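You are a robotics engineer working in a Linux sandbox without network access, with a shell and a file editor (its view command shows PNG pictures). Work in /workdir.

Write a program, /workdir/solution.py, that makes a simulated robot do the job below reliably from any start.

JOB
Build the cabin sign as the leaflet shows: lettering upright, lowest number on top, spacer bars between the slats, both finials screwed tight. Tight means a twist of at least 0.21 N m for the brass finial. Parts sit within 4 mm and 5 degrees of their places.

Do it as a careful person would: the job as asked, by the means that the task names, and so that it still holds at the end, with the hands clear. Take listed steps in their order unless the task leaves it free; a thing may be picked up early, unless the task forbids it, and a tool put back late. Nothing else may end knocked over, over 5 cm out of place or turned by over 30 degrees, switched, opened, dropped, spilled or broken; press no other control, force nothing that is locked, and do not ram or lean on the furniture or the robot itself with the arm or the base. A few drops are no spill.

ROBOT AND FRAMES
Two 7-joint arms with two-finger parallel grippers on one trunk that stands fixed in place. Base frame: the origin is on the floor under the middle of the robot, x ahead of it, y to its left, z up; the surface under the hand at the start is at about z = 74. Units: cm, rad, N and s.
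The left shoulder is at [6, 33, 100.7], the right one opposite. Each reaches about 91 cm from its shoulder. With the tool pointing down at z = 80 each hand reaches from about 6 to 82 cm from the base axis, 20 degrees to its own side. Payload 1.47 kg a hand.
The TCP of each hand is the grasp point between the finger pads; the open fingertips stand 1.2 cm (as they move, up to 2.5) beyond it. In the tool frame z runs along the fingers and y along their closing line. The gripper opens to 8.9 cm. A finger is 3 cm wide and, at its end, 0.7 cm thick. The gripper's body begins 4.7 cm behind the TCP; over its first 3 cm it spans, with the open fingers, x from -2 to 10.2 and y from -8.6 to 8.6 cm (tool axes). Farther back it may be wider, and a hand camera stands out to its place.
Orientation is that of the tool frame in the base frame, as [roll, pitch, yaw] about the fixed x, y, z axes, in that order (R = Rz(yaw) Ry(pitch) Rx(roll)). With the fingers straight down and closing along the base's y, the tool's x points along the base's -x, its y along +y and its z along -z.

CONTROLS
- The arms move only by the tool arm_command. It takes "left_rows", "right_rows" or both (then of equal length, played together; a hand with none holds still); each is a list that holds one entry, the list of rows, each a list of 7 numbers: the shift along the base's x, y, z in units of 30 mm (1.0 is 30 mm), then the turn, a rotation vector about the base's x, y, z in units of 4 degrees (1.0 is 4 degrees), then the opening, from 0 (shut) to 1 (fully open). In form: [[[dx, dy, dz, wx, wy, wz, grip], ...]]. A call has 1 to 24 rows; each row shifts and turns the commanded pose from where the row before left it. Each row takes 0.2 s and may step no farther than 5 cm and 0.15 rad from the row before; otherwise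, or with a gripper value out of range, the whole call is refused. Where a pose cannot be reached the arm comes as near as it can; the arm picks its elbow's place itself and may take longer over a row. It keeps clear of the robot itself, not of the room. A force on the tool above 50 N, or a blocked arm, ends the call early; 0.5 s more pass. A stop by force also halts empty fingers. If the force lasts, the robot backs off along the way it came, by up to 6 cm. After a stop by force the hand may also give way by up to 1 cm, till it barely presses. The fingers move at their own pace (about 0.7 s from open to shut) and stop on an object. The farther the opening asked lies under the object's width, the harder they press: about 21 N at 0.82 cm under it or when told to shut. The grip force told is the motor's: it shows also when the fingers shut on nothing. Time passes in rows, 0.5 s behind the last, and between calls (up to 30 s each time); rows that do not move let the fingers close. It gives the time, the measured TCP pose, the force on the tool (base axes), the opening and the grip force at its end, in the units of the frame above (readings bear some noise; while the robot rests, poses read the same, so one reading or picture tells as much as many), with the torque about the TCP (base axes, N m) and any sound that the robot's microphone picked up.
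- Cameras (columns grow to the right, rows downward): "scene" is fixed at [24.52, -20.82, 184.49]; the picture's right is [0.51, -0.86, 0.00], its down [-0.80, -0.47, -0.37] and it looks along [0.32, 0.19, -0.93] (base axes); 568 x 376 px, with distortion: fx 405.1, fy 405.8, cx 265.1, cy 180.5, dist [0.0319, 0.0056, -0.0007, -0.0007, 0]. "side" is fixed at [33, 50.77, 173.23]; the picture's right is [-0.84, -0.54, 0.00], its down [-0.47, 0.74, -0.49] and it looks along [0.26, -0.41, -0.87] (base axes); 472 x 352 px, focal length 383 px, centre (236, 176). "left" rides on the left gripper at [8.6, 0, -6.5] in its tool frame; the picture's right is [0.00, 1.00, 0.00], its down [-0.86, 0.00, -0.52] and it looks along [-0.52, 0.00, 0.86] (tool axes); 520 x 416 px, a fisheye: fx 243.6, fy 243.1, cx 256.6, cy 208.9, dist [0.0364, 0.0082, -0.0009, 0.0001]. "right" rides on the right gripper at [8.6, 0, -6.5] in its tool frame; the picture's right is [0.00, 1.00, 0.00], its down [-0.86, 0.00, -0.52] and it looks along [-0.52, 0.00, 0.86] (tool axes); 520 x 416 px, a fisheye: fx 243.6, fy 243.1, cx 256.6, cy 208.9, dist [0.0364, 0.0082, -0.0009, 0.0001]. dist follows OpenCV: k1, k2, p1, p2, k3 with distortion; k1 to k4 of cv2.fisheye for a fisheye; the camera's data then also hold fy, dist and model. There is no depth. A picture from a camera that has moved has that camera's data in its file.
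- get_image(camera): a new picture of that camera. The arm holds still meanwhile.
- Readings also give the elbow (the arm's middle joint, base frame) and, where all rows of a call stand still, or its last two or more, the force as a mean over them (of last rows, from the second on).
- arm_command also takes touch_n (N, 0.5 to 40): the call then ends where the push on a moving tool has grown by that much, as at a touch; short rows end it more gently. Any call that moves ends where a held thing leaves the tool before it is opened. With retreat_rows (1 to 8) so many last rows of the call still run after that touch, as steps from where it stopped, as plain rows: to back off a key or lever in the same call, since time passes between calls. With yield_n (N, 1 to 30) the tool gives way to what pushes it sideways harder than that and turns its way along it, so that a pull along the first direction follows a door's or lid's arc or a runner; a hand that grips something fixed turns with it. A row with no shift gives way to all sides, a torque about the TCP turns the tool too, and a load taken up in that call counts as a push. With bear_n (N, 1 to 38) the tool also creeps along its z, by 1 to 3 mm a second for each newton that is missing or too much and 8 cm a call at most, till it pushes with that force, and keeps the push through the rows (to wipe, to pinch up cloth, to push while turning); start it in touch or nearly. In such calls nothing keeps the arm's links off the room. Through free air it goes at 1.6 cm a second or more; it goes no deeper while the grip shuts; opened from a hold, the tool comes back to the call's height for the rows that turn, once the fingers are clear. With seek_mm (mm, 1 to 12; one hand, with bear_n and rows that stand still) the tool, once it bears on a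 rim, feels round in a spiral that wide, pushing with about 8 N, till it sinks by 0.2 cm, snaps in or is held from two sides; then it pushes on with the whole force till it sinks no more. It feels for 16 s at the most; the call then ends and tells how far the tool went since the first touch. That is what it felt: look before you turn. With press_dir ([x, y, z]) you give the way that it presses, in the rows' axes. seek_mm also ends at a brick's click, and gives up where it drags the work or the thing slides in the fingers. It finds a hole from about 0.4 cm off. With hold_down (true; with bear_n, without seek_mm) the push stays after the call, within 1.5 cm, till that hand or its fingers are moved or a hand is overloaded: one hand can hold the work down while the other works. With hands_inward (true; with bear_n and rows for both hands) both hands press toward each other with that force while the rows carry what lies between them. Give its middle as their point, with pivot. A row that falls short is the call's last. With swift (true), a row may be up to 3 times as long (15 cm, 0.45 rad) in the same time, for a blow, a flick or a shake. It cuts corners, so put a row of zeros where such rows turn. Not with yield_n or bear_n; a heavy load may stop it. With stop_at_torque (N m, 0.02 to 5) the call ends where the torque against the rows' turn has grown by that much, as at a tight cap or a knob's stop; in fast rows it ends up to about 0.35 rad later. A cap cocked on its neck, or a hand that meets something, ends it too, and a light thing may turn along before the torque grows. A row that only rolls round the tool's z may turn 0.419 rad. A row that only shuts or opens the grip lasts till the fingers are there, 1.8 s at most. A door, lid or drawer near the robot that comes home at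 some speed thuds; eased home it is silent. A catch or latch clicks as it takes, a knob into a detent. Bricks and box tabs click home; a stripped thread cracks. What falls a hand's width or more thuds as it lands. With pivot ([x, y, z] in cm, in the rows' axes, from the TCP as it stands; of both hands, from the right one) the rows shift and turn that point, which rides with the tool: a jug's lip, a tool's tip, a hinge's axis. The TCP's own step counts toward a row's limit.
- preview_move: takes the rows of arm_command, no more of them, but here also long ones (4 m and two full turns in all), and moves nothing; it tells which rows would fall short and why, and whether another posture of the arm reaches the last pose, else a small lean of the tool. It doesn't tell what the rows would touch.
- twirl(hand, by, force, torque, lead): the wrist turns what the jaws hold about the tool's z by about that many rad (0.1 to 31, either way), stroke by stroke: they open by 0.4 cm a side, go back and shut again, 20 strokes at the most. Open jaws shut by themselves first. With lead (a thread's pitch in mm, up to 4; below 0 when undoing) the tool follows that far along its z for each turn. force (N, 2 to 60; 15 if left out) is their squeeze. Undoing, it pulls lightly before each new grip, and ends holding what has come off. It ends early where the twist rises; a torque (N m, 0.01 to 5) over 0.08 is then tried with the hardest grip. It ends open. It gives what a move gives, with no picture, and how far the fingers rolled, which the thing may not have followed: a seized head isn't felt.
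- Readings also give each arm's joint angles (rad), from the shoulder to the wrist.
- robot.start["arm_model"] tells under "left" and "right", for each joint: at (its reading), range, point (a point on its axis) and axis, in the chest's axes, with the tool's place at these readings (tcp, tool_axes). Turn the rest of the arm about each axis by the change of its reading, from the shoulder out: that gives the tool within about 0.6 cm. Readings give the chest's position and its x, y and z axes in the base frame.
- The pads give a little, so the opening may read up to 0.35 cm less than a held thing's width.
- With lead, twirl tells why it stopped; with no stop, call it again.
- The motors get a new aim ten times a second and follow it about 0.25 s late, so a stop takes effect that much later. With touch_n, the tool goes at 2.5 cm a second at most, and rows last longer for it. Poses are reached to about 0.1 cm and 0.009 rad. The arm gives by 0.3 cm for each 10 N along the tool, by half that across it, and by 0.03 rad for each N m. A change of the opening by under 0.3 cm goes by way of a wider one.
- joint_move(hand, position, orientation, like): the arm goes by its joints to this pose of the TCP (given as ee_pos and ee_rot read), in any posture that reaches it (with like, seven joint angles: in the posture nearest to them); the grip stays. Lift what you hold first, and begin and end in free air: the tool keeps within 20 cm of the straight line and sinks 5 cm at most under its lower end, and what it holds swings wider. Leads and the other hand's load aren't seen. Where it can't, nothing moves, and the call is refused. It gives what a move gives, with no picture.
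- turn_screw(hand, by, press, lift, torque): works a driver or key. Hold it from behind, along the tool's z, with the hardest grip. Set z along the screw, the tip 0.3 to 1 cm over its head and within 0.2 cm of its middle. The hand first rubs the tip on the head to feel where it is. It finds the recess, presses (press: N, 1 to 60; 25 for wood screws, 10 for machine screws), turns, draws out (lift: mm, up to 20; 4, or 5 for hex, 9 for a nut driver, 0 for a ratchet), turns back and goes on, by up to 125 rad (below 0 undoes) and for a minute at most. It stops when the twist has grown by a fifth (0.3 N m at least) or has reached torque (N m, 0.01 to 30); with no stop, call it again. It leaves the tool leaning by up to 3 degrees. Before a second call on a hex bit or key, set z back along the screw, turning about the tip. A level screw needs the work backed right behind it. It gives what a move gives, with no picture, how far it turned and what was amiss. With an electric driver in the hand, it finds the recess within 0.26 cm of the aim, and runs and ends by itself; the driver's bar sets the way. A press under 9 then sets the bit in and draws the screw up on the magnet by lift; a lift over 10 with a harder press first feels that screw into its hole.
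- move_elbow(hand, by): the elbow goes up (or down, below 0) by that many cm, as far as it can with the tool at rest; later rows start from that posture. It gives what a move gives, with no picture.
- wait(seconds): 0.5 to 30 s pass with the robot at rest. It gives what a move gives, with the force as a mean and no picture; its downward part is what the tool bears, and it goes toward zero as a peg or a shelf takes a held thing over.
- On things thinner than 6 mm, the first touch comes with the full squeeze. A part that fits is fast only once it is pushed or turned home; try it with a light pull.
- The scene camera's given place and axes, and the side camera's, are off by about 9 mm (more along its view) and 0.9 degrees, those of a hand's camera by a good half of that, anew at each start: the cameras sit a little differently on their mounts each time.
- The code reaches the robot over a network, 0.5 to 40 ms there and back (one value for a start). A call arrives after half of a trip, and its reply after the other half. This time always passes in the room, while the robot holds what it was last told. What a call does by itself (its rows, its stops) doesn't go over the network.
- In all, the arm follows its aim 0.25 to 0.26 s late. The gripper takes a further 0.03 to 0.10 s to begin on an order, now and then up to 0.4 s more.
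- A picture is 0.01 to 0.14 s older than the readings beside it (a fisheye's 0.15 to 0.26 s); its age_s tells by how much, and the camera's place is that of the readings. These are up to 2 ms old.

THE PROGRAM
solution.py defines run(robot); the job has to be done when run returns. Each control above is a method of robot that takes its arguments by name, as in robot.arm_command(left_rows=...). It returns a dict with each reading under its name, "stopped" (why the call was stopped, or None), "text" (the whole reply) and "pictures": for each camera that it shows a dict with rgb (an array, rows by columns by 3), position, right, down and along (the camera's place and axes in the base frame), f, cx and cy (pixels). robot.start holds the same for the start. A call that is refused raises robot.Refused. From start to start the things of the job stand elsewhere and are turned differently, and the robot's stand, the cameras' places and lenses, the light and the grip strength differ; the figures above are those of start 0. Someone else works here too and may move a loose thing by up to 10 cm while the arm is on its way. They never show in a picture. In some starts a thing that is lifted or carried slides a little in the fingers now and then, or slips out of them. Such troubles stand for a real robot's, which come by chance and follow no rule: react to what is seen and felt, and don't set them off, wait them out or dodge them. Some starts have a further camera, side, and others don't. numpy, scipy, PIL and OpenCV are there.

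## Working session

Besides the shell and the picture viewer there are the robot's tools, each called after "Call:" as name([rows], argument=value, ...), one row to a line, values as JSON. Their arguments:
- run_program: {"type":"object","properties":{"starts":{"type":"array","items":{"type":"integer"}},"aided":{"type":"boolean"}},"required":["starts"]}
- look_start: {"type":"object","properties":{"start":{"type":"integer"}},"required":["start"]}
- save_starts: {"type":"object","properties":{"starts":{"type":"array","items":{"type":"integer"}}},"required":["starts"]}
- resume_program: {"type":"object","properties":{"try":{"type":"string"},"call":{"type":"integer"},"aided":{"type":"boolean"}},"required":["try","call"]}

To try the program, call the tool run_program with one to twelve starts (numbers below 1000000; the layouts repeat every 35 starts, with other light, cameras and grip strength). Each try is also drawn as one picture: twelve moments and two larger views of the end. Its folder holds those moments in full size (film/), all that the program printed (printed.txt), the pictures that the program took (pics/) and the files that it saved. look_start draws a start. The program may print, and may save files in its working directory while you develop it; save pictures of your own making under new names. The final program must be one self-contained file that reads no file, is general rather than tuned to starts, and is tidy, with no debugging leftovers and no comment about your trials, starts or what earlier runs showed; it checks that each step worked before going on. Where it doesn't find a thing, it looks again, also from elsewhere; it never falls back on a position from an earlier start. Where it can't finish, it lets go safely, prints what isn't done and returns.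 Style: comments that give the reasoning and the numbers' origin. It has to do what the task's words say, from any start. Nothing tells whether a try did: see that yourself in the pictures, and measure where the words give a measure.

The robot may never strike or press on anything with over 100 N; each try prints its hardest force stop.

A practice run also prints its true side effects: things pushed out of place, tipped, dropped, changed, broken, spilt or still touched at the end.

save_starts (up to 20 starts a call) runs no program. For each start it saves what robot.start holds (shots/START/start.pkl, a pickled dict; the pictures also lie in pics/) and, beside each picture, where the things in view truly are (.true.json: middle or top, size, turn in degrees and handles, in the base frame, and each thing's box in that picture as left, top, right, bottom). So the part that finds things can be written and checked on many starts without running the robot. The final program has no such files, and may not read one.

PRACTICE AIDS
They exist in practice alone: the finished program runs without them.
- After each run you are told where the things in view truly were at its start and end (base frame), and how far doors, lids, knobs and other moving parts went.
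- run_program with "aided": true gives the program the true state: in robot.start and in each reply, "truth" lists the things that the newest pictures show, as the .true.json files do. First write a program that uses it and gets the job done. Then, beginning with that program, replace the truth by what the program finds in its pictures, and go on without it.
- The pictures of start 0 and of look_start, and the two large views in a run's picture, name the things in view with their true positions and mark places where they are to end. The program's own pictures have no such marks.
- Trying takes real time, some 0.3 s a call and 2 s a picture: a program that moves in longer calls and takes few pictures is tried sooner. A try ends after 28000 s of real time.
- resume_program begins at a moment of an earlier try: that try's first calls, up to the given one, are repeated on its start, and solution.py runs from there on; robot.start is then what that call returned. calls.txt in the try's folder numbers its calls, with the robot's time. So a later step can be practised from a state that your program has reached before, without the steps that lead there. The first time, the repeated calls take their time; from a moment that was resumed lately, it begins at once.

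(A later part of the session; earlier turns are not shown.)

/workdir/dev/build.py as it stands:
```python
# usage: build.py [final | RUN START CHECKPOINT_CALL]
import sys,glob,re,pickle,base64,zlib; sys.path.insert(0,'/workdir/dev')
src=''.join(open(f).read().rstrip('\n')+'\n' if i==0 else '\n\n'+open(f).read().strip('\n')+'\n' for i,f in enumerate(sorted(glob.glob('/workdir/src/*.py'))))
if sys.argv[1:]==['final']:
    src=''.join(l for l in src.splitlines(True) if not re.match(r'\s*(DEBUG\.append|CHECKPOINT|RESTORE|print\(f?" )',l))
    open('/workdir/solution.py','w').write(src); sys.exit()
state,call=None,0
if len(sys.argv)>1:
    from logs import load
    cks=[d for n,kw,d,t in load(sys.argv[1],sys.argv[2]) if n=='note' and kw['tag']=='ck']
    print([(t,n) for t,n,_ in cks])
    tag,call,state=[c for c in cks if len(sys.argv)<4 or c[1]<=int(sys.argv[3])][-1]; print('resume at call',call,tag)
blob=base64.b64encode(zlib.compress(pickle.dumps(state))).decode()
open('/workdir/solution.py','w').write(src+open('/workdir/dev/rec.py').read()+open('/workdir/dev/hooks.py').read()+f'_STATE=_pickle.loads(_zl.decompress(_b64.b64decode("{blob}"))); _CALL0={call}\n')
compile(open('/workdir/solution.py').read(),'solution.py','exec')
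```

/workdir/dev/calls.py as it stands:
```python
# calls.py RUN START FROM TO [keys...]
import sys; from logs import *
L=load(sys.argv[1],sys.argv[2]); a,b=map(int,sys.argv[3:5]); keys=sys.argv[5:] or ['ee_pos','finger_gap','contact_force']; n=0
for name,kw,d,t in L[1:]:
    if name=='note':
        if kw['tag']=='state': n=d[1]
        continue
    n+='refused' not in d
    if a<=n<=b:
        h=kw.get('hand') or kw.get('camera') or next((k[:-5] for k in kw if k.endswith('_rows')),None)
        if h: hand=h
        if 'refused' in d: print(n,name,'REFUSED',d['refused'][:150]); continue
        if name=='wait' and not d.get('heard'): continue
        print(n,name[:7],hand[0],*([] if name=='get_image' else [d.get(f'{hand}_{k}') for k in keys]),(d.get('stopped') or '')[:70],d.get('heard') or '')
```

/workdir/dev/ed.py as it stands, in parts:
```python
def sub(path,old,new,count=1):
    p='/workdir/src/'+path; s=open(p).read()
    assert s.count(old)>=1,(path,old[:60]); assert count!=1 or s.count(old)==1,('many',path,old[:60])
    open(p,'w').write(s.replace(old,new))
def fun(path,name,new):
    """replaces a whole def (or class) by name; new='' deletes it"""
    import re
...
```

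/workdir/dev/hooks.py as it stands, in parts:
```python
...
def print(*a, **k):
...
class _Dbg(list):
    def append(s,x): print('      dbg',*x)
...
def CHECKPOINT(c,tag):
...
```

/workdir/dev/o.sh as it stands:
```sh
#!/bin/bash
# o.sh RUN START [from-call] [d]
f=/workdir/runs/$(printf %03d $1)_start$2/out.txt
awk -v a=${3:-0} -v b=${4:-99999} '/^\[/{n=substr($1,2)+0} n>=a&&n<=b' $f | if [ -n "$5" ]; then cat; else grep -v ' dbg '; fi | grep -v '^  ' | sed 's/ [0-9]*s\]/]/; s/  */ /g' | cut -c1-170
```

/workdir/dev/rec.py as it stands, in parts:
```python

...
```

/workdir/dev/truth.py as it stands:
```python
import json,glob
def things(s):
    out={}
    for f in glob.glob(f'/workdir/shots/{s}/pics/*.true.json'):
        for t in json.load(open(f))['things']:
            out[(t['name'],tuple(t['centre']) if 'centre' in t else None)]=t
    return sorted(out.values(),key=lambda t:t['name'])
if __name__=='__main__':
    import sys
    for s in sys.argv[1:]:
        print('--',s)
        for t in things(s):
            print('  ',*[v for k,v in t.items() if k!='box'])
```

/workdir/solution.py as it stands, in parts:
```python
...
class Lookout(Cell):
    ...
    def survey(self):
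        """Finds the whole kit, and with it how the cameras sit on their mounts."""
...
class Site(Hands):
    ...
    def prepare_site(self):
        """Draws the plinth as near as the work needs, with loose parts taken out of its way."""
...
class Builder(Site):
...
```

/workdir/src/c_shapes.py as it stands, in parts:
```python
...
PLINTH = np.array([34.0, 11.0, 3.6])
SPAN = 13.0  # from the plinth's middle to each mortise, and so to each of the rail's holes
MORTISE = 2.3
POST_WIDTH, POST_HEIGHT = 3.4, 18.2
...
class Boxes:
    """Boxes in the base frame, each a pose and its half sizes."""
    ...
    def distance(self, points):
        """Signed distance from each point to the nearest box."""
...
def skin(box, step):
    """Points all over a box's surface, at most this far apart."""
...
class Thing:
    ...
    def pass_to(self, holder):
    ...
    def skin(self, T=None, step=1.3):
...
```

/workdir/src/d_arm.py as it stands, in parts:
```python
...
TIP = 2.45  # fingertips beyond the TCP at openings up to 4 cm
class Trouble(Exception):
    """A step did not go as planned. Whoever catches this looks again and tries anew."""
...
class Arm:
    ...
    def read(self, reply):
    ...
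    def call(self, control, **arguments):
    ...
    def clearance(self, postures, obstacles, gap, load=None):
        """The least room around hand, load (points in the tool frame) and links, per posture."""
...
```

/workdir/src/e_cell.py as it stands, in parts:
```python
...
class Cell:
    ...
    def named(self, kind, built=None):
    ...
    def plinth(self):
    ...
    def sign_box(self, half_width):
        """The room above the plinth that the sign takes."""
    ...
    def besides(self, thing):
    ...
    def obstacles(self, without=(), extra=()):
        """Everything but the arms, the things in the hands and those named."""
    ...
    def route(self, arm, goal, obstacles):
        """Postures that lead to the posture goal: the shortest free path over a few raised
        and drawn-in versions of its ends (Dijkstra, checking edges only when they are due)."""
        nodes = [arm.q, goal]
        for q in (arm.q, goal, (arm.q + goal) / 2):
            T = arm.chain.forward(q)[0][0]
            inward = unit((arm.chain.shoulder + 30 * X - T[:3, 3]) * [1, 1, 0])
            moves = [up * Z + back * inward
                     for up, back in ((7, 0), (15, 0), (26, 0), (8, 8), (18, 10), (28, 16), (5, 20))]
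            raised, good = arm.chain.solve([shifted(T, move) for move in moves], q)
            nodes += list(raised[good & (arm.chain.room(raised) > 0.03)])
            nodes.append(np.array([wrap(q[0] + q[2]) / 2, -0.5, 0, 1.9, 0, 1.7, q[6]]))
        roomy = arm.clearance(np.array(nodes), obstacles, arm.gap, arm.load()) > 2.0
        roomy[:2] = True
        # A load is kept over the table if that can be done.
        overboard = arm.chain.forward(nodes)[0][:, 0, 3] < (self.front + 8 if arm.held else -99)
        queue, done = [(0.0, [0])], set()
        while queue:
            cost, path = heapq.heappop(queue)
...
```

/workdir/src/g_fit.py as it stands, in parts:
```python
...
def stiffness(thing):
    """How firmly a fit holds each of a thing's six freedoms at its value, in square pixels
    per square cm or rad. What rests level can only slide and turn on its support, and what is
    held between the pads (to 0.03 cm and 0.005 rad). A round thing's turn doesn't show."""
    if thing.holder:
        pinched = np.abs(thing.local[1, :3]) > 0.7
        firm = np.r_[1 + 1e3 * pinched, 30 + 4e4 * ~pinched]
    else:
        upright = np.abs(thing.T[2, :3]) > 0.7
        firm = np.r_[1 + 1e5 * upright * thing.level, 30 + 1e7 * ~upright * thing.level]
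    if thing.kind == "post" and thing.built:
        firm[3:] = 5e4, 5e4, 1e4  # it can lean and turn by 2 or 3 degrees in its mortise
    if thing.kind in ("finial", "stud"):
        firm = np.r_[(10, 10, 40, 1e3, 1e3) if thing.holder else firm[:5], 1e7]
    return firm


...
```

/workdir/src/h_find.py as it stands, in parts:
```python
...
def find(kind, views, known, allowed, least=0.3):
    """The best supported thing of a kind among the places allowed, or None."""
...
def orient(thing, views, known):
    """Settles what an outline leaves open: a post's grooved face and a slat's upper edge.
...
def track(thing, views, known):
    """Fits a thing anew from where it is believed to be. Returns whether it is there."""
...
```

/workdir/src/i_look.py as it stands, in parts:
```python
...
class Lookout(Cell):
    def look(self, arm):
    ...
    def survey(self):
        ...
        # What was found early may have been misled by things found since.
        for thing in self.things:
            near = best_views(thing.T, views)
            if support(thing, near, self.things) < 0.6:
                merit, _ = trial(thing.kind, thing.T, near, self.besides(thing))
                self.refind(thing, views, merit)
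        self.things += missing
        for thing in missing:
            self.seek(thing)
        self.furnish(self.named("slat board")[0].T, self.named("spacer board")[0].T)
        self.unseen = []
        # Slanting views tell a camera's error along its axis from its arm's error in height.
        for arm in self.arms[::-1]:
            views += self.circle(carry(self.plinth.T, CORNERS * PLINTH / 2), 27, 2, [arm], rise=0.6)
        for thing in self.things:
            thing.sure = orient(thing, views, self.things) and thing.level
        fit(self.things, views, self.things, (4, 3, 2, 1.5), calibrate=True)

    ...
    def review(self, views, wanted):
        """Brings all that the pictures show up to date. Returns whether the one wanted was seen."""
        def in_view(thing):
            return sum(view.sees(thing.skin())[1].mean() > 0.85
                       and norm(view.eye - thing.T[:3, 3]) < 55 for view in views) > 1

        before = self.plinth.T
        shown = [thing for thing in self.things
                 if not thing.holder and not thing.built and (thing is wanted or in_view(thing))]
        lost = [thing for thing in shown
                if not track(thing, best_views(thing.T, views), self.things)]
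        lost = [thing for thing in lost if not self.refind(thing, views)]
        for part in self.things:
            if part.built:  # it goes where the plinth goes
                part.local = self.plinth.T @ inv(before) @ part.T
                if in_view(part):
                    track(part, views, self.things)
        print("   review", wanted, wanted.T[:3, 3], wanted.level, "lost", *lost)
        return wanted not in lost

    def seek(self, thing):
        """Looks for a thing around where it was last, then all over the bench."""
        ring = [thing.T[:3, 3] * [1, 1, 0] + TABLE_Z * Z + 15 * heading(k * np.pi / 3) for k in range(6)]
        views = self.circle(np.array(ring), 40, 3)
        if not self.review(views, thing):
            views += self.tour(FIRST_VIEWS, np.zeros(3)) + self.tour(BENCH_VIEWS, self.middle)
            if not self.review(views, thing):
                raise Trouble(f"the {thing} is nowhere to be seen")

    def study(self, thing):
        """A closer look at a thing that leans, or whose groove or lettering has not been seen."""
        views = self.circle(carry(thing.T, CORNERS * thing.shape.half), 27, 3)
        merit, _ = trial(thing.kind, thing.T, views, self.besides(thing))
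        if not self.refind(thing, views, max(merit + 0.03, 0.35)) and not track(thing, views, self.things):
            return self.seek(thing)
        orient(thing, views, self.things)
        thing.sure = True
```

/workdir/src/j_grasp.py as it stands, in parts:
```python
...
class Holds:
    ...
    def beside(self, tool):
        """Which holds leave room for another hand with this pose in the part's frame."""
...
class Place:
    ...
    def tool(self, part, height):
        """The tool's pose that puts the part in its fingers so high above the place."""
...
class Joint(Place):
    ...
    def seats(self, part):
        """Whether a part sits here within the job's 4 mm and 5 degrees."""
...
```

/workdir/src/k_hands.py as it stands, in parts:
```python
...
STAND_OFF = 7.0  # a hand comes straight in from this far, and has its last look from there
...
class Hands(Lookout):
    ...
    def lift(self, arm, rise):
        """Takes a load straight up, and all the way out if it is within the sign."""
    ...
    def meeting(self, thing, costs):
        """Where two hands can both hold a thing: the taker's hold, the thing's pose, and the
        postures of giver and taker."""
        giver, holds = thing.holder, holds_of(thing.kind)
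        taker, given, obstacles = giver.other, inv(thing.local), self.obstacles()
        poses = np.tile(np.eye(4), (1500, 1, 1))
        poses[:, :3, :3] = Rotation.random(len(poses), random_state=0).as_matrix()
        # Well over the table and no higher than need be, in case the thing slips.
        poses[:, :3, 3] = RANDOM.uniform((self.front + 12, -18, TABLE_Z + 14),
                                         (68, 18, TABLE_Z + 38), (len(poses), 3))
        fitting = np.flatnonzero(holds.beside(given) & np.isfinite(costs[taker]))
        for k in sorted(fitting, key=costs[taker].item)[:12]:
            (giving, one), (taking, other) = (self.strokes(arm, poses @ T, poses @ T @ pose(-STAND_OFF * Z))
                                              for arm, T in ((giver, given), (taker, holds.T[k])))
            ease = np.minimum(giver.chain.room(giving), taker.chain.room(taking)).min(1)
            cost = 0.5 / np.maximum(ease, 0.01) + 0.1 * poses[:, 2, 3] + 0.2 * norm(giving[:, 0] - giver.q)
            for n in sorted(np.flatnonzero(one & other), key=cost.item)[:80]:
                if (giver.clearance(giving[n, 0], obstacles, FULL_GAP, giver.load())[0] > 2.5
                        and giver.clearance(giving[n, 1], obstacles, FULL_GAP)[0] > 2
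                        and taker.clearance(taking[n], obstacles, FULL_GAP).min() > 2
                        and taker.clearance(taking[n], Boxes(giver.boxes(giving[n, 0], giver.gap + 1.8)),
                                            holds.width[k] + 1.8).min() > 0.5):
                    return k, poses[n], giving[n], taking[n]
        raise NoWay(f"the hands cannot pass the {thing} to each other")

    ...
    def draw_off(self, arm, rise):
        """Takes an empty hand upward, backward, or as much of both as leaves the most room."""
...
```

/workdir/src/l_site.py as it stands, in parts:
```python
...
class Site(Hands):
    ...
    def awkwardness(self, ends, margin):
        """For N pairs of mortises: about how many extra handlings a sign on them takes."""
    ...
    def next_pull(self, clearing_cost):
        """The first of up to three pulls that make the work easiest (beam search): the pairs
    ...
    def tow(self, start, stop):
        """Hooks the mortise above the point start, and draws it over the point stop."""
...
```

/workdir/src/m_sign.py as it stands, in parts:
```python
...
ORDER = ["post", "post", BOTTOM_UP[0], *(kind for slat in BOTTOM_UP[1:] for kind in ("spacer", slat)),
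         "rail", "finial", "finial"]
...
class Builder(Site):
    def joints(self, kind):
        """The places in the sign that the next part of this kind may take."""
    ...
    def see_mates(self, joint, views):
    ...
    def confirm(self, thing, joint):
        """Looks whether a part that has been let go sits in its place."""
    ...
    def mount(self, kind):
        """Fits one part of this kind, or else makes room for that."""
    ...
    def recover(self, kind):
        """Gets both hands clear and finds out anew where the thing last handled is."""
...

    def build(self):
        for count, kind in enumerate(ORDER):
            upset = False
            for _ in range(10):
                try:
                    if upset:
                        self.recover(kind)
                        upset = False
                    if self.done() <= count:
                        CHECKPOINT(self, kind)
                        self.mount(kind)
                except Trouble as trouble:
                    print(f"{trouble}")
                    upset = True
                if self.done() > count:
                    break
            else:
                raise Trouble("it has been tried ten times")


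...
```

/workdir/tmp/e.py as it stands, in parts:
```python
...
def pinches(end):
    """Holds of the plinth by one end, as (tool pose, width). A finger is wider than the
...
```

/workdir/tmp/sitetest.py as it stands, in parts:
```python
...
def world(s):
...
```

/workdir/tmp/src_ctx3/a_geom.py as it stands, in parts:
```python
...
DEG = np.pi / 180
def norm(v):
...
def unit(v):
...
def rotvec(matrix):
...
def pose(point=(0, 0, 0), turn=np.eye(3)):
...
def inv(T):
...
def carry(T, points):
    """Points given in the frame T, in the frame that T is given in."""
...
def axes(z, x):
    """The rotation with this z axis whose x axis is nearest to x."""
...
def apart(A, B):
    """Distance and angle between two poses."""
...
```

```bash
cd /workdir && export OMP_NUM_THREADS=1 && sed -i "s#p='/workdir/src/'+path;#p='/workdir/src/'+path.removesuffix('.py')+'.py';#" dev/ed.py && python tmp/e.py && python - <<'E'
exec(open('/workdir/dev/off.py').read())
for T,w in list(pinches(1))[:6]:
    # where do the two edges of the finger cross the rim when lowered by the max depth
    c=[carry(T,(s*1.5,0,TIP)) for s in(1,-1)]; c=sorted(c,key=lambda p:p[2]); lean=np.arccos(-T[2,2]); d=MORTISE*np.sin(2*lean)/2
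    e1=unit(c[1]-c[0]); e2=-T[:3,2]
    print(w,round(lean/DEG),c[0],'depth %.2f'%d,c[0]+e1*d/e1[2],c[0]+e2*d/e2[2])
E
cat dev/hooks.py; cat tmp/sitetest.py; cat src/b_kin.py
```

```text
2.85 50 [15.57 -0.2   1.8 ] depth 1.13 [15.57 -1.15  2.93] [15.57  1.15  2.93]
2.85 40 [15.57  0.2   1.8 ] depth 1.13 [15.57 -1.15  2.93] [15.57  1.15  2.93]
2.85 30 [15.57  0.58  1.8 ] depth 1.00 [15.57 -1.15  2.8 ] [15.57  1.15  2.8 ]
2.85 30 [15.57 -0.58  1.8 ] depth 1.00 [15.57  1.15  2.8 ] [15.57 -1.15  2.8 ]
2.85 40 [15.57 -0.2   1.8 ] depth 1.13 [15.57  1.15  2.93] [15.57 -1.15  2.93]
2.85 50 [15.57  0.2   1.8 ] depth 1.13 [15.57  1.15  2.93] [15.57 -1.15  2.93]

# ---- DEV ONLY: hooks ----
import builtins as _b, traceback as _tb, base64 as _b64, zlib as _zl
np.set_printoptions(precision=2, suppress=True, linewidth=200)
_REC=[None]; _OUT=[None]; _T0=_time.time()
def print(*a, **k):
    n=_REC[0].n if _REC[0] else 0
    _b.print(f'[{n} {_time.time()-_T0:.0f}s]',*a,file=_OUT[0],flush=True)
    if a and isinstance(a[0],str) and not a[0].startswith(' ') and _OUT[0]: _b.print(f'[{n}]',*[str(x)[:150] for x in a])
class _Dbg(list):
    def append(s,x): print('      dbg',*x)
DEBUG=_Dbg()
def CHECKPOINT(c,tag):
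    st=dict(things=[(t.kind,t.local.tolist(),t.holder and t.holder.side,t.level,bool(t.sure),t.built) for t in c.things],
            arms=[(a.bias.tolist(),a.aim.tolist(),a.grip,(a.camera.fix.tolist(),a.camera.offset.tolist(),[x.tolist() for x in a.sightings]),{k:v for k,v in _START[0]['pictures'][a.side].items() if k in('f','fy','cx','cy','dist')},a.camera.size,a.tool.tolist()) for a in c.arms],
            start={k:_START[0][k] for k in('arm_model','chest position','chest axes')})
    print('  == checkpoint',tag)
    if _REC[0]: _REC[0].note('ck',(tag,_REC[0].n,st))
_START=[None]
def RESTORE(c):
    if not _STATE: return
    for a,(b,aim,g,fix,_,_,tool) in zip(c.arms,_STATE['arms']):
        a.bias=np.array(b); a.aim=np.array(aim); a.grip=g; a.camera.fix,a.camera.offset=np.array(fix[:2]); a.sightings=list(np.array(fix[2])); a.tool=np.array(tool)
    for kind,T,h,level,sure,built in _STATE['things']:
        t=Thing(kind,np.array(T)); t.level,t.sure,t.built=level,sure,built
        if h: t.holder=getattr(c,h); t.holder.held=t
        c.things.append(t)
    c.furnish(c.named('slat board')[0].T,c.named('spacer board')[0].T); c.unseen=[]
_run=run
def run(robot):
    _OUT[0]=open('out.txt','w')
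    if _STATE:
        robot.start.update(_STATE['start'])
        robot.start['pictures']={s:dict(a[4],rgb=np.zeros((*a[5][::-1],3),np.uint8)) for s,a in zip(('left','right'),_STATE['arms'])}
    _START[0]=robot.start
    r=_REC[0]=Recorder(robot); r.n=_CALL0; r.note('state',(_STATE,_CALL0))
    try: _run(r)
    except Exception as e: print(' '+_tb.format_exc()[-2500:]); print('CRASH',repr(e))
    print('end; cpu %.0f s, wall %.0f s'%(_time.process_time(),_time.time()-_T0))
_look=Lookout.look
def _look2(c,arm):
    v=_look(c,arm)
    if _REC[0]: _REC[0].note('look',(_REC[0].n,[(t.kind,t.local.tolist(),t.holder and t.holder.side,t.level,bool(t.sure),t.built) for t in c.things],[(a.camera.fix,a.camera.offset,np.array(a.sightings[:14])) for a in c.arms],[a.bias.tolist() for a in c.arms]))
    return v
Lookout.look=_look2
exec(open('/workdir/dev/off.py').read()); exec(open('/workdir/dev/fake.py').read())
def world(s):
    c=Builder(Fake(s))
    for t in TT(s):
        k=kind_of(t)
        if not k or k=='post' and t['tilt']>5: continue
        yaw=t['yaw']*DEG
        if 'board' in k: yaw=wrap(yaw+np.pi/2,np.pi)
        th=Thing(k,pose(t['centre'],rot(yaw*Z))); th.local=shifted(th.local,th.T[:3,3]-centre(th)); th.level=th.sure=True; c.things.append(th)
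    c.furnish(c.named('slat board')[0].T,c.named('spacer board')[0].T); c.unseen=[]
    return c
if __name__=='__main__':
  for s in range(35):
    try: c=world(s)
    except IndexError: print(s,'no board'); continue
    t0=time.time(); e=carry(c.plinth.T,[[SPAN*X,-SPAN*X]]); DEBUG.clear(); p=c.next_pull(2.0)
    print(s,c.upright_reach,round(c.awkwardness(e,1)[0],1),None if p is None else (p[0,0,:2],(p[-1,0]-p[0,0])[:2]),[float(d[1]) for d in DEBUG],'%.1fs'%(time.time()-t0))

# --------------------------------------------------------------------------------------
# Kinematics of one arm, from robot.start["arm_model"].
# --------------------------------------------------------------------------------------
class Chain:
    def __init__(self, model, chest):
        self.at = np.array(model["at"])
        self.low, self.high = np.array(model["range"]).T
        self.points = carry(chest, model["point"])
        self.axes = unit(np.array(model["axis"]) @ chest[:3, :3].T)
        self.tool = chest @ pose(model["tcp"], rot(rotvec(np.array(model["tool_axes"]).T)))
        self.shoulder = self.points[0]
        self.cross = skew(self.axes)

    def forward(self, q):
        """For N postures: the tool poses, and a point on each joint's axis and that axis."""
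        change = np.atleast_2d(q) - self.at
        n = len(change)
        R, t = np.tile(np.eye(3), (n, 1, 1)), np.zeros((n, 3))
        points, ways = np.empty((n, 7, 3)), np.empty((n, 7, 3))
        for j, K in enumerate(self.cross):
            points[:, j], ways[:, j] = R @ self.points[j] + t, R @ self.axes[j]
            a = change[:, j, None, None]
            R = R @ (np.eye(3) + np.sin(a) * K + (1 - np.cos(a)) * (K @ K))
            t = points[:, j] - R @ self.points[j]
        T = np.tile(np.eye(4), (n, 1, 1))
        T[:, :3, :3], T[:, :3, 3] = R @ self.tool[:3, :3], R @ self.tool[:3, 3] + t
        return T, points, ways

    def solve(self, goals, seeds=None):
        """Postures for N tool poses, and which of them reach their pose.

        Joint 3 stays as in the seed (0 by default: elbow on top), which leaves six joints
        for damped Newton steps. Seeded postures are not wrapped, so that they stay on the
        seed's side of the joints' ends."""
        goals = np.reshape(goals, (-1, 4, 4))
        if seeds is None:
            q = np.tile([0.0, 0.2, 0.0, 1.6, 0.0, 1.3, 0.0], (len(goals), 1))
            wrist = goals[:, :3, 3] - 25.0 * goals[:, :3, 2] - self.shoulder
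            q[:, 0] = np.arctan2(wrist[:, 1], wrist[:, 0]) * np.sign(self.axes[0, 2])
            T, _, ways = self.forward(q)
            x, wanted = T[:, :3, 0], goals[:, :3, 0]
            q[:, 6] = np.arctan2((np.cross(x, wanted) * ways[:, 6]).sum(1), (x * wanted).sum(1))
        else:
            q = np.array(np.broadcast_to(seeds, (len(goals), 7)))
        lever = 25.0  # cm that weigh as much as a radian: about the length of the hand
        miss = np.full(len(q), np.inf)
        for _ in range(24):
            busy = miss > 0.005
            if not busy.any():
                break
            T, points, ways = self.forward(q[busy])
            turn = rotvec(goals[busy, :3, :3] @ T[:, :3, :3].transpose(0, 2, 1))
            error = np.hstack([goals[busy, :3, 3] - T[:, :3, 3], lever * turn])
            J = np.concatenate([np.cross(ways, T[:, None, :3, 3] - points), lever * ways], 2)
            J[:, 2] = 0
            miss[busy] = norm(error)
            damping = (0.05 + 0.5 * miss[busy])[:, None, None] * np.eye(7)
            step = np.linalg.solve(J @ J.transpose(0, 2, 1) + damping, J @ error[..., None])
            q[busy] += step[..., 0] / np.maximum(1, np.abs(step).max(1) / 0.6)
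        if seeds is None:
            q[:, ::2] = wrap(q[:, ::2])
        return q, miss < 0.05

    def room(self, q):
        """The least distance of any joint from its ends, per posture."""
        return np.minimum(q - self.low, self.high - q).min(-1)
```

```bash
cd /workdir && export OMP_NUM_THREADS=1 && cat > tmp/e.py <<'E'
import sys; sys.path.insert(0,'/workdir/dev')
from ed import *
sub('g_fit','''    if thing.kind == "post" and thing.built:
        firm[3:] = 5e4, 5e4, 1e4  # it can lean and turn by 2 or 3 degrees in its mortise
''','''    if thing.kind == "post" and thing.built:
        firm[3:] = 5e4, 5e4, 1e4  # it can lean and turn by 2 or 3 degrees in its mortise
    elif thing.built:
        firm[3] = 1e7  # grooves and studs leave a bar no room to roll
''')
fun('m_sign','confirm','''    def confirm(self, thing, joint, views=()):
        """Looks whether a part that has been let go sits in its place."""
        thing.local, thing.level, thing.built = joint.T, joint.screwed, True
        views = views or [self.look(arm) for arm in self.arms]
        if not joint.screwed:
            self.see_mates(joint, views)
        thing.built = track(thing, views, self.things) and joint.seats(thing)
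        print("   built", thing.built, thing.T[:3, 3] - joint.T[:3, 3], rotvec((inv(joint.T) @ thing.T)[:3, :3]) / DEG)
        if not thing.built:
            raise Trouble(f"the {thing} is not seen to sit in its place")
        thing.local, thing.level = joint.T, True
        track(thing, views, self.things)
''')
fun('m_sign','recover','''    def recover(self):
        """Gets both hands clear and finds out anew where the thing last handled is."""
        for arm in self.arms:
            arm.call("wait", seconds=1.0)  # what has fallen comes to rest
            arm.aim = arm.tool.copy()
            if arm.held and arm.gap < 0.5:
                arm.held.sure = False
                arm.held.pass_to(None)
            if arm.held:
                self.lift(arm, 0.5)
            elif arm.clearance(arm.q, self.obstacles(), arm.gap)[0] < 1.5:
                self.draw_off(arm, STAND_OFF)
        thing = self.handled if self.handled in self.loose else self.plinth
        views = self.seek(thing)
        # It may have dropped into its place, or have been there all along.
        if thing.kind == self.to_do()[0] != "finial":
            found, level = thing.T, thing.level
            for joint in self.joints(thing.kind):
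                shift, turn = apart(found, joint.T)
                if shift < 1 and turn < 0.5:
                    with contextlib.suppress(Trouble):
                        return self.confirm(thing, joint, views)
            thing.local, thing.level = found, level
''')
fun('m_sign','done','''    def to_do(self):
        """The kinds of the parts that are still to be fitted, in their order."""
        kinds = list(ORDER)
        for part in self.things:
            if part.built:
                kinds.remove(part.kind)
        return kinds
''')
fun('m_sign','build','''    def build(self):
        setbacks, upset = collections.Counter(), False
        while self.to_do():
            try:
                if upset:
                    self.recover()
                else:
                    CHECKPOINT(self, self.to_do()[0])
                    self.mount(self.to_do()[0])
                upset = False
            except Trouble as trouble:
                print(f"{trouble}")
                upset = True
            setbacks[len(self.to_do())] += 1
            if max(setbacks.values()) > 20:
                raise Trouble("the same step has been tried again and again")
''')
sub('i_look','''                part.local = self.plinth.T @ inv(before) @ part.T
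                if in_view(part):
                    track(part, views, self.things)
''','''                part.local = self.plinth.T @ inv(before) @ part.T
        for post in self.named("post", built=True):
            if in_view(post) and not track(post, views, self.things):
                found = find("post", views, self.besides(post), self.on_bench, 0.45)
                if found and norm(found.T[:3, 3] - post.T[:3, 3]) > 2:
                    post.local = found.T  # it has been knocked out, and nothing holds the bars
                    for part in self.things:
                        if part.built and (part is post or part.kind != "post"):
                            part.built = part.level = part.sure = False
''')
sub('i_look','''        """Looks for a thing around where it was last, then all over the bench."""''','''        """Looks for a thing around where it was last, then all over the bench. Returns the
        pictures."""''')
sub('i_look','''                raise Trouble(f"the {thing} is nowhere to be seen")

    def study''','''                raise Trouble(f"the {thing} is nowhere to be seen")
        return views

    def study''')
sub('i_look','''            return self.seek(thing)
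        orient(thing''','''            self.seek(thing)
            return
        orient(thing''')
sub('e_cell','''                     for up, back in ((7, 0), (15, 0), (26, 0), (8, 8), (18, 10), (28, 16), (5, 20))]
''','''                     for up, back in ((7, 0), (15, 0), (26, 0), (8, 8), (18, 10), (28, 16), (5, 20))]
            moves += [-10 * T[:3, 2], 12 * inward - 10 * T[:3, 2], 4 * Z - 14 * X]
''')
sub('k_hands','''        fitting = np.flatnonzero(holds.beside(given)''','''        crowding = np.maximum(18 - Boxes([self.sign_box(POST_WIDTH / 2)]).distance(poses[:, :3, 3]), 0)
        fitting = np.flatnonzero(holds.beside(given)''')
sub('k_hands','''            cost = 0.5 / np.maximum(ease, 0.01) + 0.1 * poses[:, 2, 3] + 0.2 * norm(giving[:, 0] - giver.q)
''','''            cost = (0.5 / np.maximum(ease, 0.01) + 0.1 * (poses[:, 2, 3] + crowding)
                    + 0.2 * norm(giving[:, 0] - giver.q))
''')
sub('k_hands','''        # Well over the table and no higher than need be, in case the thing slips.''','''        # Well over the table, low, and away from the sign, in case the thing slips.''')
E
python tmp/e.py; cat dev/fake.py; cat > tmp/towtest.py <<'E'
__name__='x'; exec(open('/workdir/tmp/sitetest.py').read())
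class Stop(Exception): pass
for s in range(35):
    try: c=world(s)
    except IndexError: print(s,'no board'); continue
    def travel(arm,goal,*a): raise Stop(arm.side[0]+' lean %.0f'%(np.arccos(-goal[2,2])/DEG))
    c.travel=travel; out=[]
    for k in range(7):
        path=c.next_pull(2.0)
        if path is None: break
        sense=np.sign((path[0,0]-path[0,1])@c.plinth.T[:3,0])
        poses=np.array([pose(e.mean(0),axes(Z,sense*(e[0]-e[1]))) for e in path])
        swept=[(T,PLINTH/2) for T in poses]
        w=[p for p in c.loose if Boxes(swept[1:]).distance(p.skin()).min()<min(Boxes(swept[:1]).distance(p.skin()).min()-.3,.5)]
        if w: out.append('clear '+w[0].kind); c.things.remove(w[0]); continue
        try: c.tow(sense,poses)
        except Stop as e: out.append(f'{len(path)-1}cm {e}')
        except NoWay: out.append(f'{len(path)-1}cm NOWAY')
        c.plinth.local=poses[-1]
    if out: print(s,out,'awk %.1f'%c.awkwardness(carry(c.plinth.T,[[SPAN*X,-SPAN*X]]),1)[0])
E
python tmp/towtest.py
```

```text
# kinematic stand-in for the robot (dev only)
import pickle as _pk
from truth import things as TT
class Fake:
    class Refused(Exception): pass
    def __init__(s,k):
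        s.start=_pk.load(open(f'/workdir/shots/{k}/start.pkl','rb')); s.start['truth']=TT(k); s.d=dict(s.start); s.n=0
    def joint_move(s,hand,position,orientation,like):
        s.n+=1; s.d.update({hand+'_ee_pos':position,hand+'_ee_rot':orientation,hand+'_joint angles':like}); return dict(s.d,pictures={})
    def wait(s,seconds): return dict(s.d,pictures={})
    def get_image(s,camera): return dict(s.d,pictures={})
    def arm_command(s,left_rows=None,right_rows=None,**kw):
        for hand,rows in(('left',left_rows),('right',right_rows)):
            if not rows: continue
            T=pose(s.d[hand+'_ee_pos'],Rotation.from_euler('xyz',s.d[hand+'_ee_rot']).as_matrix()); q=np.array(s.d[hand+'_joint angles'])
            ch=Chain(s.start['arm_model'][hand],pose(s.start['chest position']))
            for r in rows[0]:
                T=pose(T[:3,3]+3*np.array(r[:3]),rot(np.array(r[3:6])*4*DEG)@T[:3,:3]); q=ch.solve(T,q)[0][0]
            s.d.update({hand+'_ee_pos':T[:3,3],hand+'_ee_rot':Rotation.from_matrix(T[:3,:3]).as_euler('xyz'),hand+'_joint angles':q})
        return dict(s.d,pictures={})
0 ['clear rail', '19cm l lean 40'] awk 0.0
4 ['16cm l lean 30'] awk 0.0
5 no board
6 ['8cm l lean 40'] awk 0.0
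8 ['11cm r lean 30', '7cm r lean 30'] awk 1.0
11 ['6cm l lean 40', '7cm l lean 30'] awk 0.0
12 ['3cm l lean 30', '15cm l lean 40'] awk 0.0
13 ['10cm l lean 30', '5cm l lean 30', '9cm l lean 40'] awk 0.0
14 ['12cm l lean 30', '8cm l lean 40'] awk 0.0
16 ['9cm l lean 30', 'clear rail', '9cm l lean 30'] awk 0.0
21 ['18cm r lean 30', '5cm l lean 40'] awk 0.0
24 ['3cm l lean 30', '7cm l lean 40'] awk 0.0
25 ['3cm l lean 40'] awk 0.0
26 ['11cm l lean 30', '12cm l lean 30'] awk 0.0
29 ['16cm r lean 40'] awk 0.0
32 ['3cm l lean 30', '8cm l lean 40'] awk 0.0
33 no board
```

```bash
cd /workdir && python dev/build.py && cat >> solution.py <<'E'
def _run(r):
    c=Builder(r); c.survey()
    for k in range(3):
        try: c.prepare_site(); break
        except Trouble as e: print(str(e)); c.recover()
E
```

```text
(no output)
```

Call:
run_program(starts=[35,51,48,43])

```text
start 35: the program ran to its end; ended at 143 s after 68 calls; force stops 0; side effects: none; picture: runs/018_start35/film.png
truly, at the start (base frame, cm): sign plinth middle [66.9, 3.7, 75.8], turned -80.0 degrees; grooved post middle [78.9, -17.3, 85.3], turned 101.0 degrees; grooved post middle [74.5, -41.5, 75.7], turned -62.0 degrees; blue name slat middle [57.0, -29.4, 76.6], turned -180.0 degrees; spacer bar middle [58.5, 40.6, 76.2], turned -179.0 degrees; red name slat middle [57.0, -20.2, 76.6], turned -180.0 degrees; spacer bar middle [58.6, 37.0, 76.2], turned -179.0 degrees; black name slat middle [57.0, -34.0, 76.6], turned -180.0 degrees; spacer bar middle [58.6, 33.4, 76.2], turned -179.0 degrees; green name slat middle [57.0, -24.8, 76.6], turned -180.0 degrees; top rail middle [53.1, 14.3, 75.1], turned 85.0 degrees; brass finial middle [75.0, 39.9, 76.9], turned 91.0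 degrees; brass finial middle [75.1, 33.7, 76.9], turned 91.0 degrees; slat board middle [60.5, -27.1, 75.5], turned -90.0 degrees; spacer board middle [62.1, 33.5, 74.8], turned -89.0 degrees
truly, at the end (base frame, cm): sign plinth middle [62.5, 4.0, 75.8], turned -100.0 degrees; grooved post middle [78.9, -17.3, 85.3], turned 101.0 degrees; grooved post middle [74.5, -41.5, 75.7], turned -62.0 degrees; blue name slat middle [57.0, -29.4, 76.6], turned -180.0 degrees; spacer bar middle [58.5, 40.6, 76.2], turned -179.0 degrees; red name slat middle [57.0, -20.2, 76.6], turned -180.0 degrees; spacer bar middle [58.6, 37.0, 76.2], turned -179.0 degrees; black name slat middle [57.0, -34.0, 76.6], turned -180.0 degrees; spacer bar middle [58.6, 33.4, 76.2], turned -179.0 degrees; green name slat middle [57.0, -24.8, 76.6], turned -180.0 degrees; top rail middle [53.1, 14.3, 75.1], turned 85.0 degrees; brass finial middle [75.0, 39.9, 76.9], turned 91.0 degrees; brass finial middle [75.1, 33.7, 76.9], turned 91.0 degrees; green plaque middle [32.1, -70.0, 95.7], turned -180.0 degrees; spacer board middle [62.1, 33.5, 74.8], turned -89.0 degrees; slat board middle [60.5, -27.1, 75.5], turned -90.0 degrees
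truly, parts that move: lacquer spray button slides from 0 (shut) to 3 (open) mm: -0 at the start, -0 to -0 on the way, -0 at the end
[46] drawing the plinth 9 cm nearer
[68] end; cpu 52 s, wall 169 s

start 51: the program ran to its end; ended at 283 s after 140 calls; force stops 0; side effects: none; picture: runs/018_start51/film.png
truly, at the start (base frame, cm): sign plinth middle [64.6, 5.6, 75.8], turned 179.0 degrees; grooved post middle [52.7, -40.5, 75.7], turned -126.0 degrees; grooved post middle [53.1, -43.2, 79.1], turned -126.0 degrees; blue name slat middle [52.3, -25.0, 76.6], turned -180.0 degrees; spacer bar middle [52.3, 45.5, 76.2], turned -180.0 degrees; red name slat middle [52.3, -15.8, 76.6], turned -180.0 degrees; spacer bar middle [52.3, 41.9, 76.2], turned -180.0 degrees; black name slat middle [52.3, -29.6, 76.6], turned -180.0 degrees; spacer bar middle [52.3, 38.3, 76.2], turned -180.0 degrees; green name slat middle [52.3, -20.4, 76.6], turned -180.0 degrees; top rail middle [51.9, 22.8, 75.1], turned -22.0 degrees; brass finial middle [68.8, 44.5, 76.9], turned 90.0 degrees; brass finial middle [67.5, 38.7, 76.9], turned 101.0 degrees; spacer board middle [55.8, 38.3, 74.8], turned -90.0 degrees; slat board middle [55.8, -22.7, 75.5], turned -90.0 degrees; cabin sign leaflet middle [84.0, 35.9, 87.3], turned -89.0 degrees
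truly, at the end (base frame, cm): sign plinth middle [51.7, 0.7, 75.8], turned -168.0 degrees; grooved post middle [52.7, -40.5, 75.7], turned -126.0 degrees; grooved post middle [53.1, -43.2, 79.1], turned -126.0 degrees; blue name slat middle [52.3, -25.0, 76.6], turned -180.0 degrees; spacer bar middle [52.3, 45.5, 76.2], turned -180.0 degrees; red name slat middle [52.3, -15.8, 76.6], turned -180.0 degrees; spacer bar middle [52.3, 41.9, 76.2], turned -180.0 degrees; black name slat middle [52.3, -29.6, 76.6], turned -180.0 degrees; spacer bar middle [52.3, 38.3, 76.2], turned -180.0 degrees; green name slat middle [52.3, -20.4, 76.6], turned -180.0 degrees; top rail middle [51.4, 21.5, 74.6], turned -22.0 degrees; brass finial middle [68.8, 44.5, 76.9], turned 90.0 degrees; brass finial middle [67.5, 38.7, 76.9], turned 101.0 degrees; green plaque middle [27.1, -65.0, 95.7], turned -180.0 degrees; spacer board middle [55.8, 38.3, 74.8], turned -90.0 degrees; lacquer spray can middle [-7.0, -62.0, 103.8], turned -180.0 degrees
truly, parts that move: lacquer spray button slides from 0 (shut) to 3 (open) mm: -0 at the start, -0 to -0 on the way, -0 at the end
[47] drawing the plinth 8 cm nearer
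[68] drawing the plinth 11 cm nearer
[85] laying the rail on a free spot
[85] laying the rail on a free spot
[96] the right hand did not get hold of the rail
[109] laying the rail on a free spot
[109] laying the rail on a free spot
[109] no hand can take the rail to its place
[120] laying the rail on a free spot
[127] the rail is not where it was
[140] end; cpu 92 s, wall 277 s

start 48: the program ran to its end; ended at 217 s after 105 calls; force stops 0; side effects: none; picture: runs/018_start48/film.png
truly, at the start (base frame, cm): sign plinth middle [69.4, 7.4, 75.8], turned 5.0 degrees; grooved post middle [61.4, -10.1, 76.1], turned 99.0 degrees; grooved post middle [75.8, -22.3, 76.1], turned -170.0 degrees; blue name slat middle [52.3, -25.0, 76.6], turned -180.0 degrees; spacer bar middle [52.4, 46.5, 76.2], turned -179.0 degrees; red name slat middle [52.3, -15.8, 76.6], turned -180.0 degrees; spacer bar middle [52.5, 42.9, 76.2], turned -179.0 degrees; black name slat middle [57.0, -35.2, 74.6], turned 3.0 degrees; spacer bar middle [52.5, 39.3, 76.2], turned -179.0 degrees; green name slat middle [52.3, -20.4, 76.6], turned -180.0 degrees; top rail middle [56.0, 33.5, 76.2], turned -179.0 degrees; brass finial middle [68.9, 45.7, 76.9], turned 91.0 degrees; brass finial middle [68.2, 39.3, 76.9], turned 16.0 degrees; slat board middle [55.8, -22.7, 75.5], turned -90.0 degrees; spacer board middle [56.0, 39.3, 74.8], turned -89.0 degrees
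truly, at the end (base frame, cm): sign plinth middle [54.7, 6.1, 75.8], turned 36.0 degrees; grooved post middle [61.4, -10.1, 76.1], turned 99.0 degrees; grooved post middle [75.8, -22.3, 76.1], turned -170.0 degrees; blue name slat middle [52.3, -25.0, 76.6], turned -180.0 degrees; spacer bar middle [52.4, 46.5, 76.2], turned -179.0 degrees; red name slat middle [52.3, -15.8, 76.6], turned -180.0 degrees; spacer bar middle [52.5, 42.9, 76.2], turned -179.0 degrees; black name slat middle [57.0, -35.2, 74.6], turned 3.0 degrees; spacer bar middle [52.5, 39.3, 76.2], turned -179.0 degrees; green name slat middle [52.3, -20.4, 76.6], turned -180.0 degrees; top rail middle [56.0, 33.5, 76.2], turned -179.0 degrees; brass finial middle [68.9, 45.7, 76.9], turned 91.0 degrees; brass finial middle [68.2, 39.3, 76.9], turned 16.0 degrees; spacer board middle [56.0, 39.3, 74.8], turned -89.0 degrees; green plaque middle [27.1, -65.0, 95.7], turned -180.0 degrees; lacquer spray can middle [-7.0, -62.0, 103.8], turned -180.0 degrees
[46] drawing the plinth 10 cm nearer
[67] drawing the plinth 3 cm nearer
[84] drawing the plinth 14 cm nearer
[105] end; cpu 69 s, wall 225 s

start 43: the program ran to its end; ended at 191 s after 89 calls; force stops 0; side effects: none; picture: runs/018_start43/film.png
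truly, at the start (base frame, cm): sign plinth middle [60.9, -10.5, 75.8], turned -1.0 degrees; grooved post middle [85.5, -25.8, 75.7], turned 12.0 degrees; grooved post middle [56.6, -23.4, 75.7], turned -99.0 degrees; blue name slat middle [57.3, -40.0, 76.6], turned -180.0 degrees; spacer bar middle [56.8, 31.7, 76.2], turned -179.0 degrees; red name slat middle [57.3, -30.8, 76.6], turned -180.0 degrees; spacer bar middle [56.9, 28.1, 76.2], turned -179.0 degrees; black name slat middle [57.3, -44.6, 76.6], turned -180.0 degrees; spacer bar middle [56.9, 24.5, 76.2], turned -179.0 degrees; green name slat middle [57.3, -35.4, 76.6], turned -180.0 degrees; top rail middle [60.5, 18.8, 76.2], turned -179.0 degrees; brass finial middle [73.3, 31.0, 76.9], turned 91.0 degrees; brass finial middle [73.4, 24.8, 76.9], turned 91.0 degrees; spacer board middle [60.4, 24.6, 74.8], turned -89.0 degrees; slat board middle [60.8, -37.7, 75.5], turned -90.0 degrees
truly, at the end (base frame, cm): sign plinth middle [56.2, -4.8, 75.8], turned -47.0 degrees; grooved post middle [85.5, -25.8, 75.7], turned 12.0 degrees; grooved post middle [56.6, -23.4, 75.7], turned -99.0 degrees; blue name slat middle [57.3, -40.0, 76.6], turned -180.0 degrees; spacer bar middle [56.8, 31.7, 76.2], turned -179.0 degrees; red name slat middle [57.3, -30.8, 76.6], turned -180.0 degrees; spacer bar middle [56.9, 28.1, 76.2], turned -179.0 degrees; black name slat middle [57.3, -44.6, 76.6], turned -180.0 degrees; spacer bar middle [56.9, 24.5, 76.2], turned -179.0 degrees; green name slat middle [57.3, -35.4, 76.6], turned -180.0 degrees; top rail middle [60.5, 18.8, 76.2], turned -179.0 degrees; brass finial middle [73.3, 31.0, 76.9], turned 91.0 degrees; brass finial middle [73.4, 24.8, 76.9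], turned 91.0 degrees
[46] drawing the plinth 15 cm nearer
[68] drawing the plinth 6 cm nearer
[89] end; cpu 62 s, wall 205 s
```

```bash
cd /workdir && export OMP_NUM_THREADS=1; for s in 35 51 48 43; do echo "== $s"; dev/o.sh 18 $s | grep -vE "drawing|review plinth"; done; python dev/calls.py 18 51 86 97 | grep -v get_i; python dev/see.py x1.5 18:51:90,91,92:95 >/dev/null; python dev/see.py x1.5 18:51:90:100,127:127 2>/dev/null || python dev/see.py x1.5 18:51:91 18:51:127
```

```text
== 35
[53] hooked left [ 0.64 0. -0.77] [ 0.03 -0.16 -1.15] [ 0. -1.5 1. ]
[55] pinched 4.41 4.35 [-0.5 -0.22 0.64]
[56] towed None [ 0.09 0.37 -0.92] 4.41 [ 1.2 0.4 -0.4] [-0.23 -0.31 0.71]
[68] towed from [69.09 -9.09] [64.79 16.56] aim [60.09 -9.09] [65.82 16.27] got [60.15 -8.73] [64.83 16.85]
[68] end; cpu 52 s, wall 169 s
== 51
 -0.07 -0.4 0.22 -0.49 0.23 -0.3 ]
[53] hooked left [ 0. -0.5 -0.87] [ 0.04 -0.01 -0.93] [-0.1 0. 0.8]
[55] pinched 2.88 2.85 [-0.61 0.26 0.61]
[56] towed None [ 0.52 0.34 -0.7 ] 2.88 [7.2 2.6 1.7] [-0.04 -0.12 0.1 ]
[68] towed from [51.51 5.88] [77.51 5.34] aim [44.58 1.88] [70.36 5.3 ] got [45.13 2.22] [70.89 5.8 ]
[74] hooked left [ 0.5 0. -0.87] [-0.05 -0.08 -0.19] [0.3 0. 0.7]
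[85] towed from [45.13 2.22] [70.89 5.8 ] aim [42.29 12.84] [67.09 5.06] got [38.92 -1.88] [64.4 3.31]
[85] laying the rail on a free spot
[85] laying the rail on a free spot
[96] the right hand did not get hold of the rail
[109] review rail [50.98 21.5 75.39] True lost
[109] laying the rail on a free spot
[109] laying the rail on a free spot
[109] no hand can take the rail to its place
[120] review rail [51.15 21.35 75.39] True lost
[120] laying the rail on a free spot
[127] the rail is not where it was
[140] review rail [51.03 21.44 75.39] True lost
[140] end; cpu 92 s, wall 277 s
== 48
[52] hooked left [ 0. -0.5 -0.87] [ 0.06 0.02 -0.83] [ 0. -0.2 -0.4]
[54] pinched 2.87 2.85 [ 0.54 -0.11 0.16]
[55] towed None [ 0.36 0.41 -0.64] 2.87 [ 5.9 0.8 -0.2] [ 0.11 -0.13 -0.11]
[67] towed from [56.36 6.37] [82.26 8.69] aim [46.71 3.78] [72.42 7.64] got [47.08 4.07] [72.78 8.03]
[73] hooked left [ 0.5 0. -0.87] [ 0.04 -0.06 -0.12] [0.3 0.3 1. ]
[84] towed from [47.08 4.07] [72.78 8.03] aim [44.08 4.07] [69.85 7.56] got [46.41 -0.24] [72.33 1.82]
[90] hooked left [-0.5 0. -0.87] [ 0.14 0.04 -0.99] [ 0.7 0.1 -0.6]
[92] pinched 4.38 4.35 [ 1.93 -1.45 1.5 ]
[93] towed None [-0.2 -0.07 -0.71] 4.44 [0.7 0.9 1.9] [-0.28 -0.42 -0.45]
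[105] towed from [72.33 1.82] [46.41 -0.24] aim [65.33 13.95] [45.02 -2.28] got [65.13 13.9 ] [44.28 -1.63]
[105] end; cpu 69 s, wall 225 s
== 43
[52] hooked right [-0.5 0. -0.87] [-0.05 0.09 -1.09] [ 1.1 0.3 -0.4]
[54] pinched 4.39 4.35 [-0.29 -0.01 0.39]
[55] towed None [ 0.08 -0.26 -0.84] 4.39 [ 3.2 -2.5 -0.5] [-0.13 -0.22 0.02]
[68] towed from [ 47.81 -10.38] [ 73.81 -10.63] aim [47.81 4.62] [ 69.05 -10.38] got [48. 4.36] [ 69.45 -10.33]
[74] hooked right [ 0. 0.5 -0.87] [-0.06 0.03 -0.9 ] [ 0.9 -0.1 -0.6]
[76] pinched 2.88 2.85 [ 0.61 -0.02 0.03]
[77] towed None [-0.14 0.26 -0.67] 2.93 [-1. 0.8 0.1] [ 0.03 -0.07 0.35]
[89] towed from [ 69.45 -10.33] [48. 4.36] aim [ 65.21 -14.57] [48.26 5.14] got [ 65.09 -14.3 ] [47.36 4.72]
[89] end; cpu 62 s, wall 205 s
86 joint_m l [30.0, 47.97, 113.92] 8.9 [-0.1, 0.7, 0.2]  
87 joint_m r [53.92, -12.84, 111.61] 8.87 [-0.1, -0.2, 0.7]  
88 joint_m r [49.11, 24.13, 84.56] 8.87 [0.2, 0.3, 0.2]  
91 arm_com r [48.98, 24.08, 84.39] 6.01 [-1.1, -0.1, 0.2]  
92 arm_com r [49.27, 23.98, 84.55] 6.01 [-0.6, 0.3, 0.5]  
93 arm_com r [49.21, 24.11, 77.74] 6.01 [0.2, 0.5, -0.4]  
94 arm_com r [49.28, 24.16, 78.14] 0.0 [0.4, 0.2, 1.4] stopped in row 1 (right hand): the held thing left the tool; the comma 
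95 arm_com r [49.21, 24.12, 77.85] 6.0 [0.5, 0.4, -0.2]  
96 arm_com r [49.02, 24.04, 84.19] 6.0 [-0.3, 0.5, 0.6]  
```

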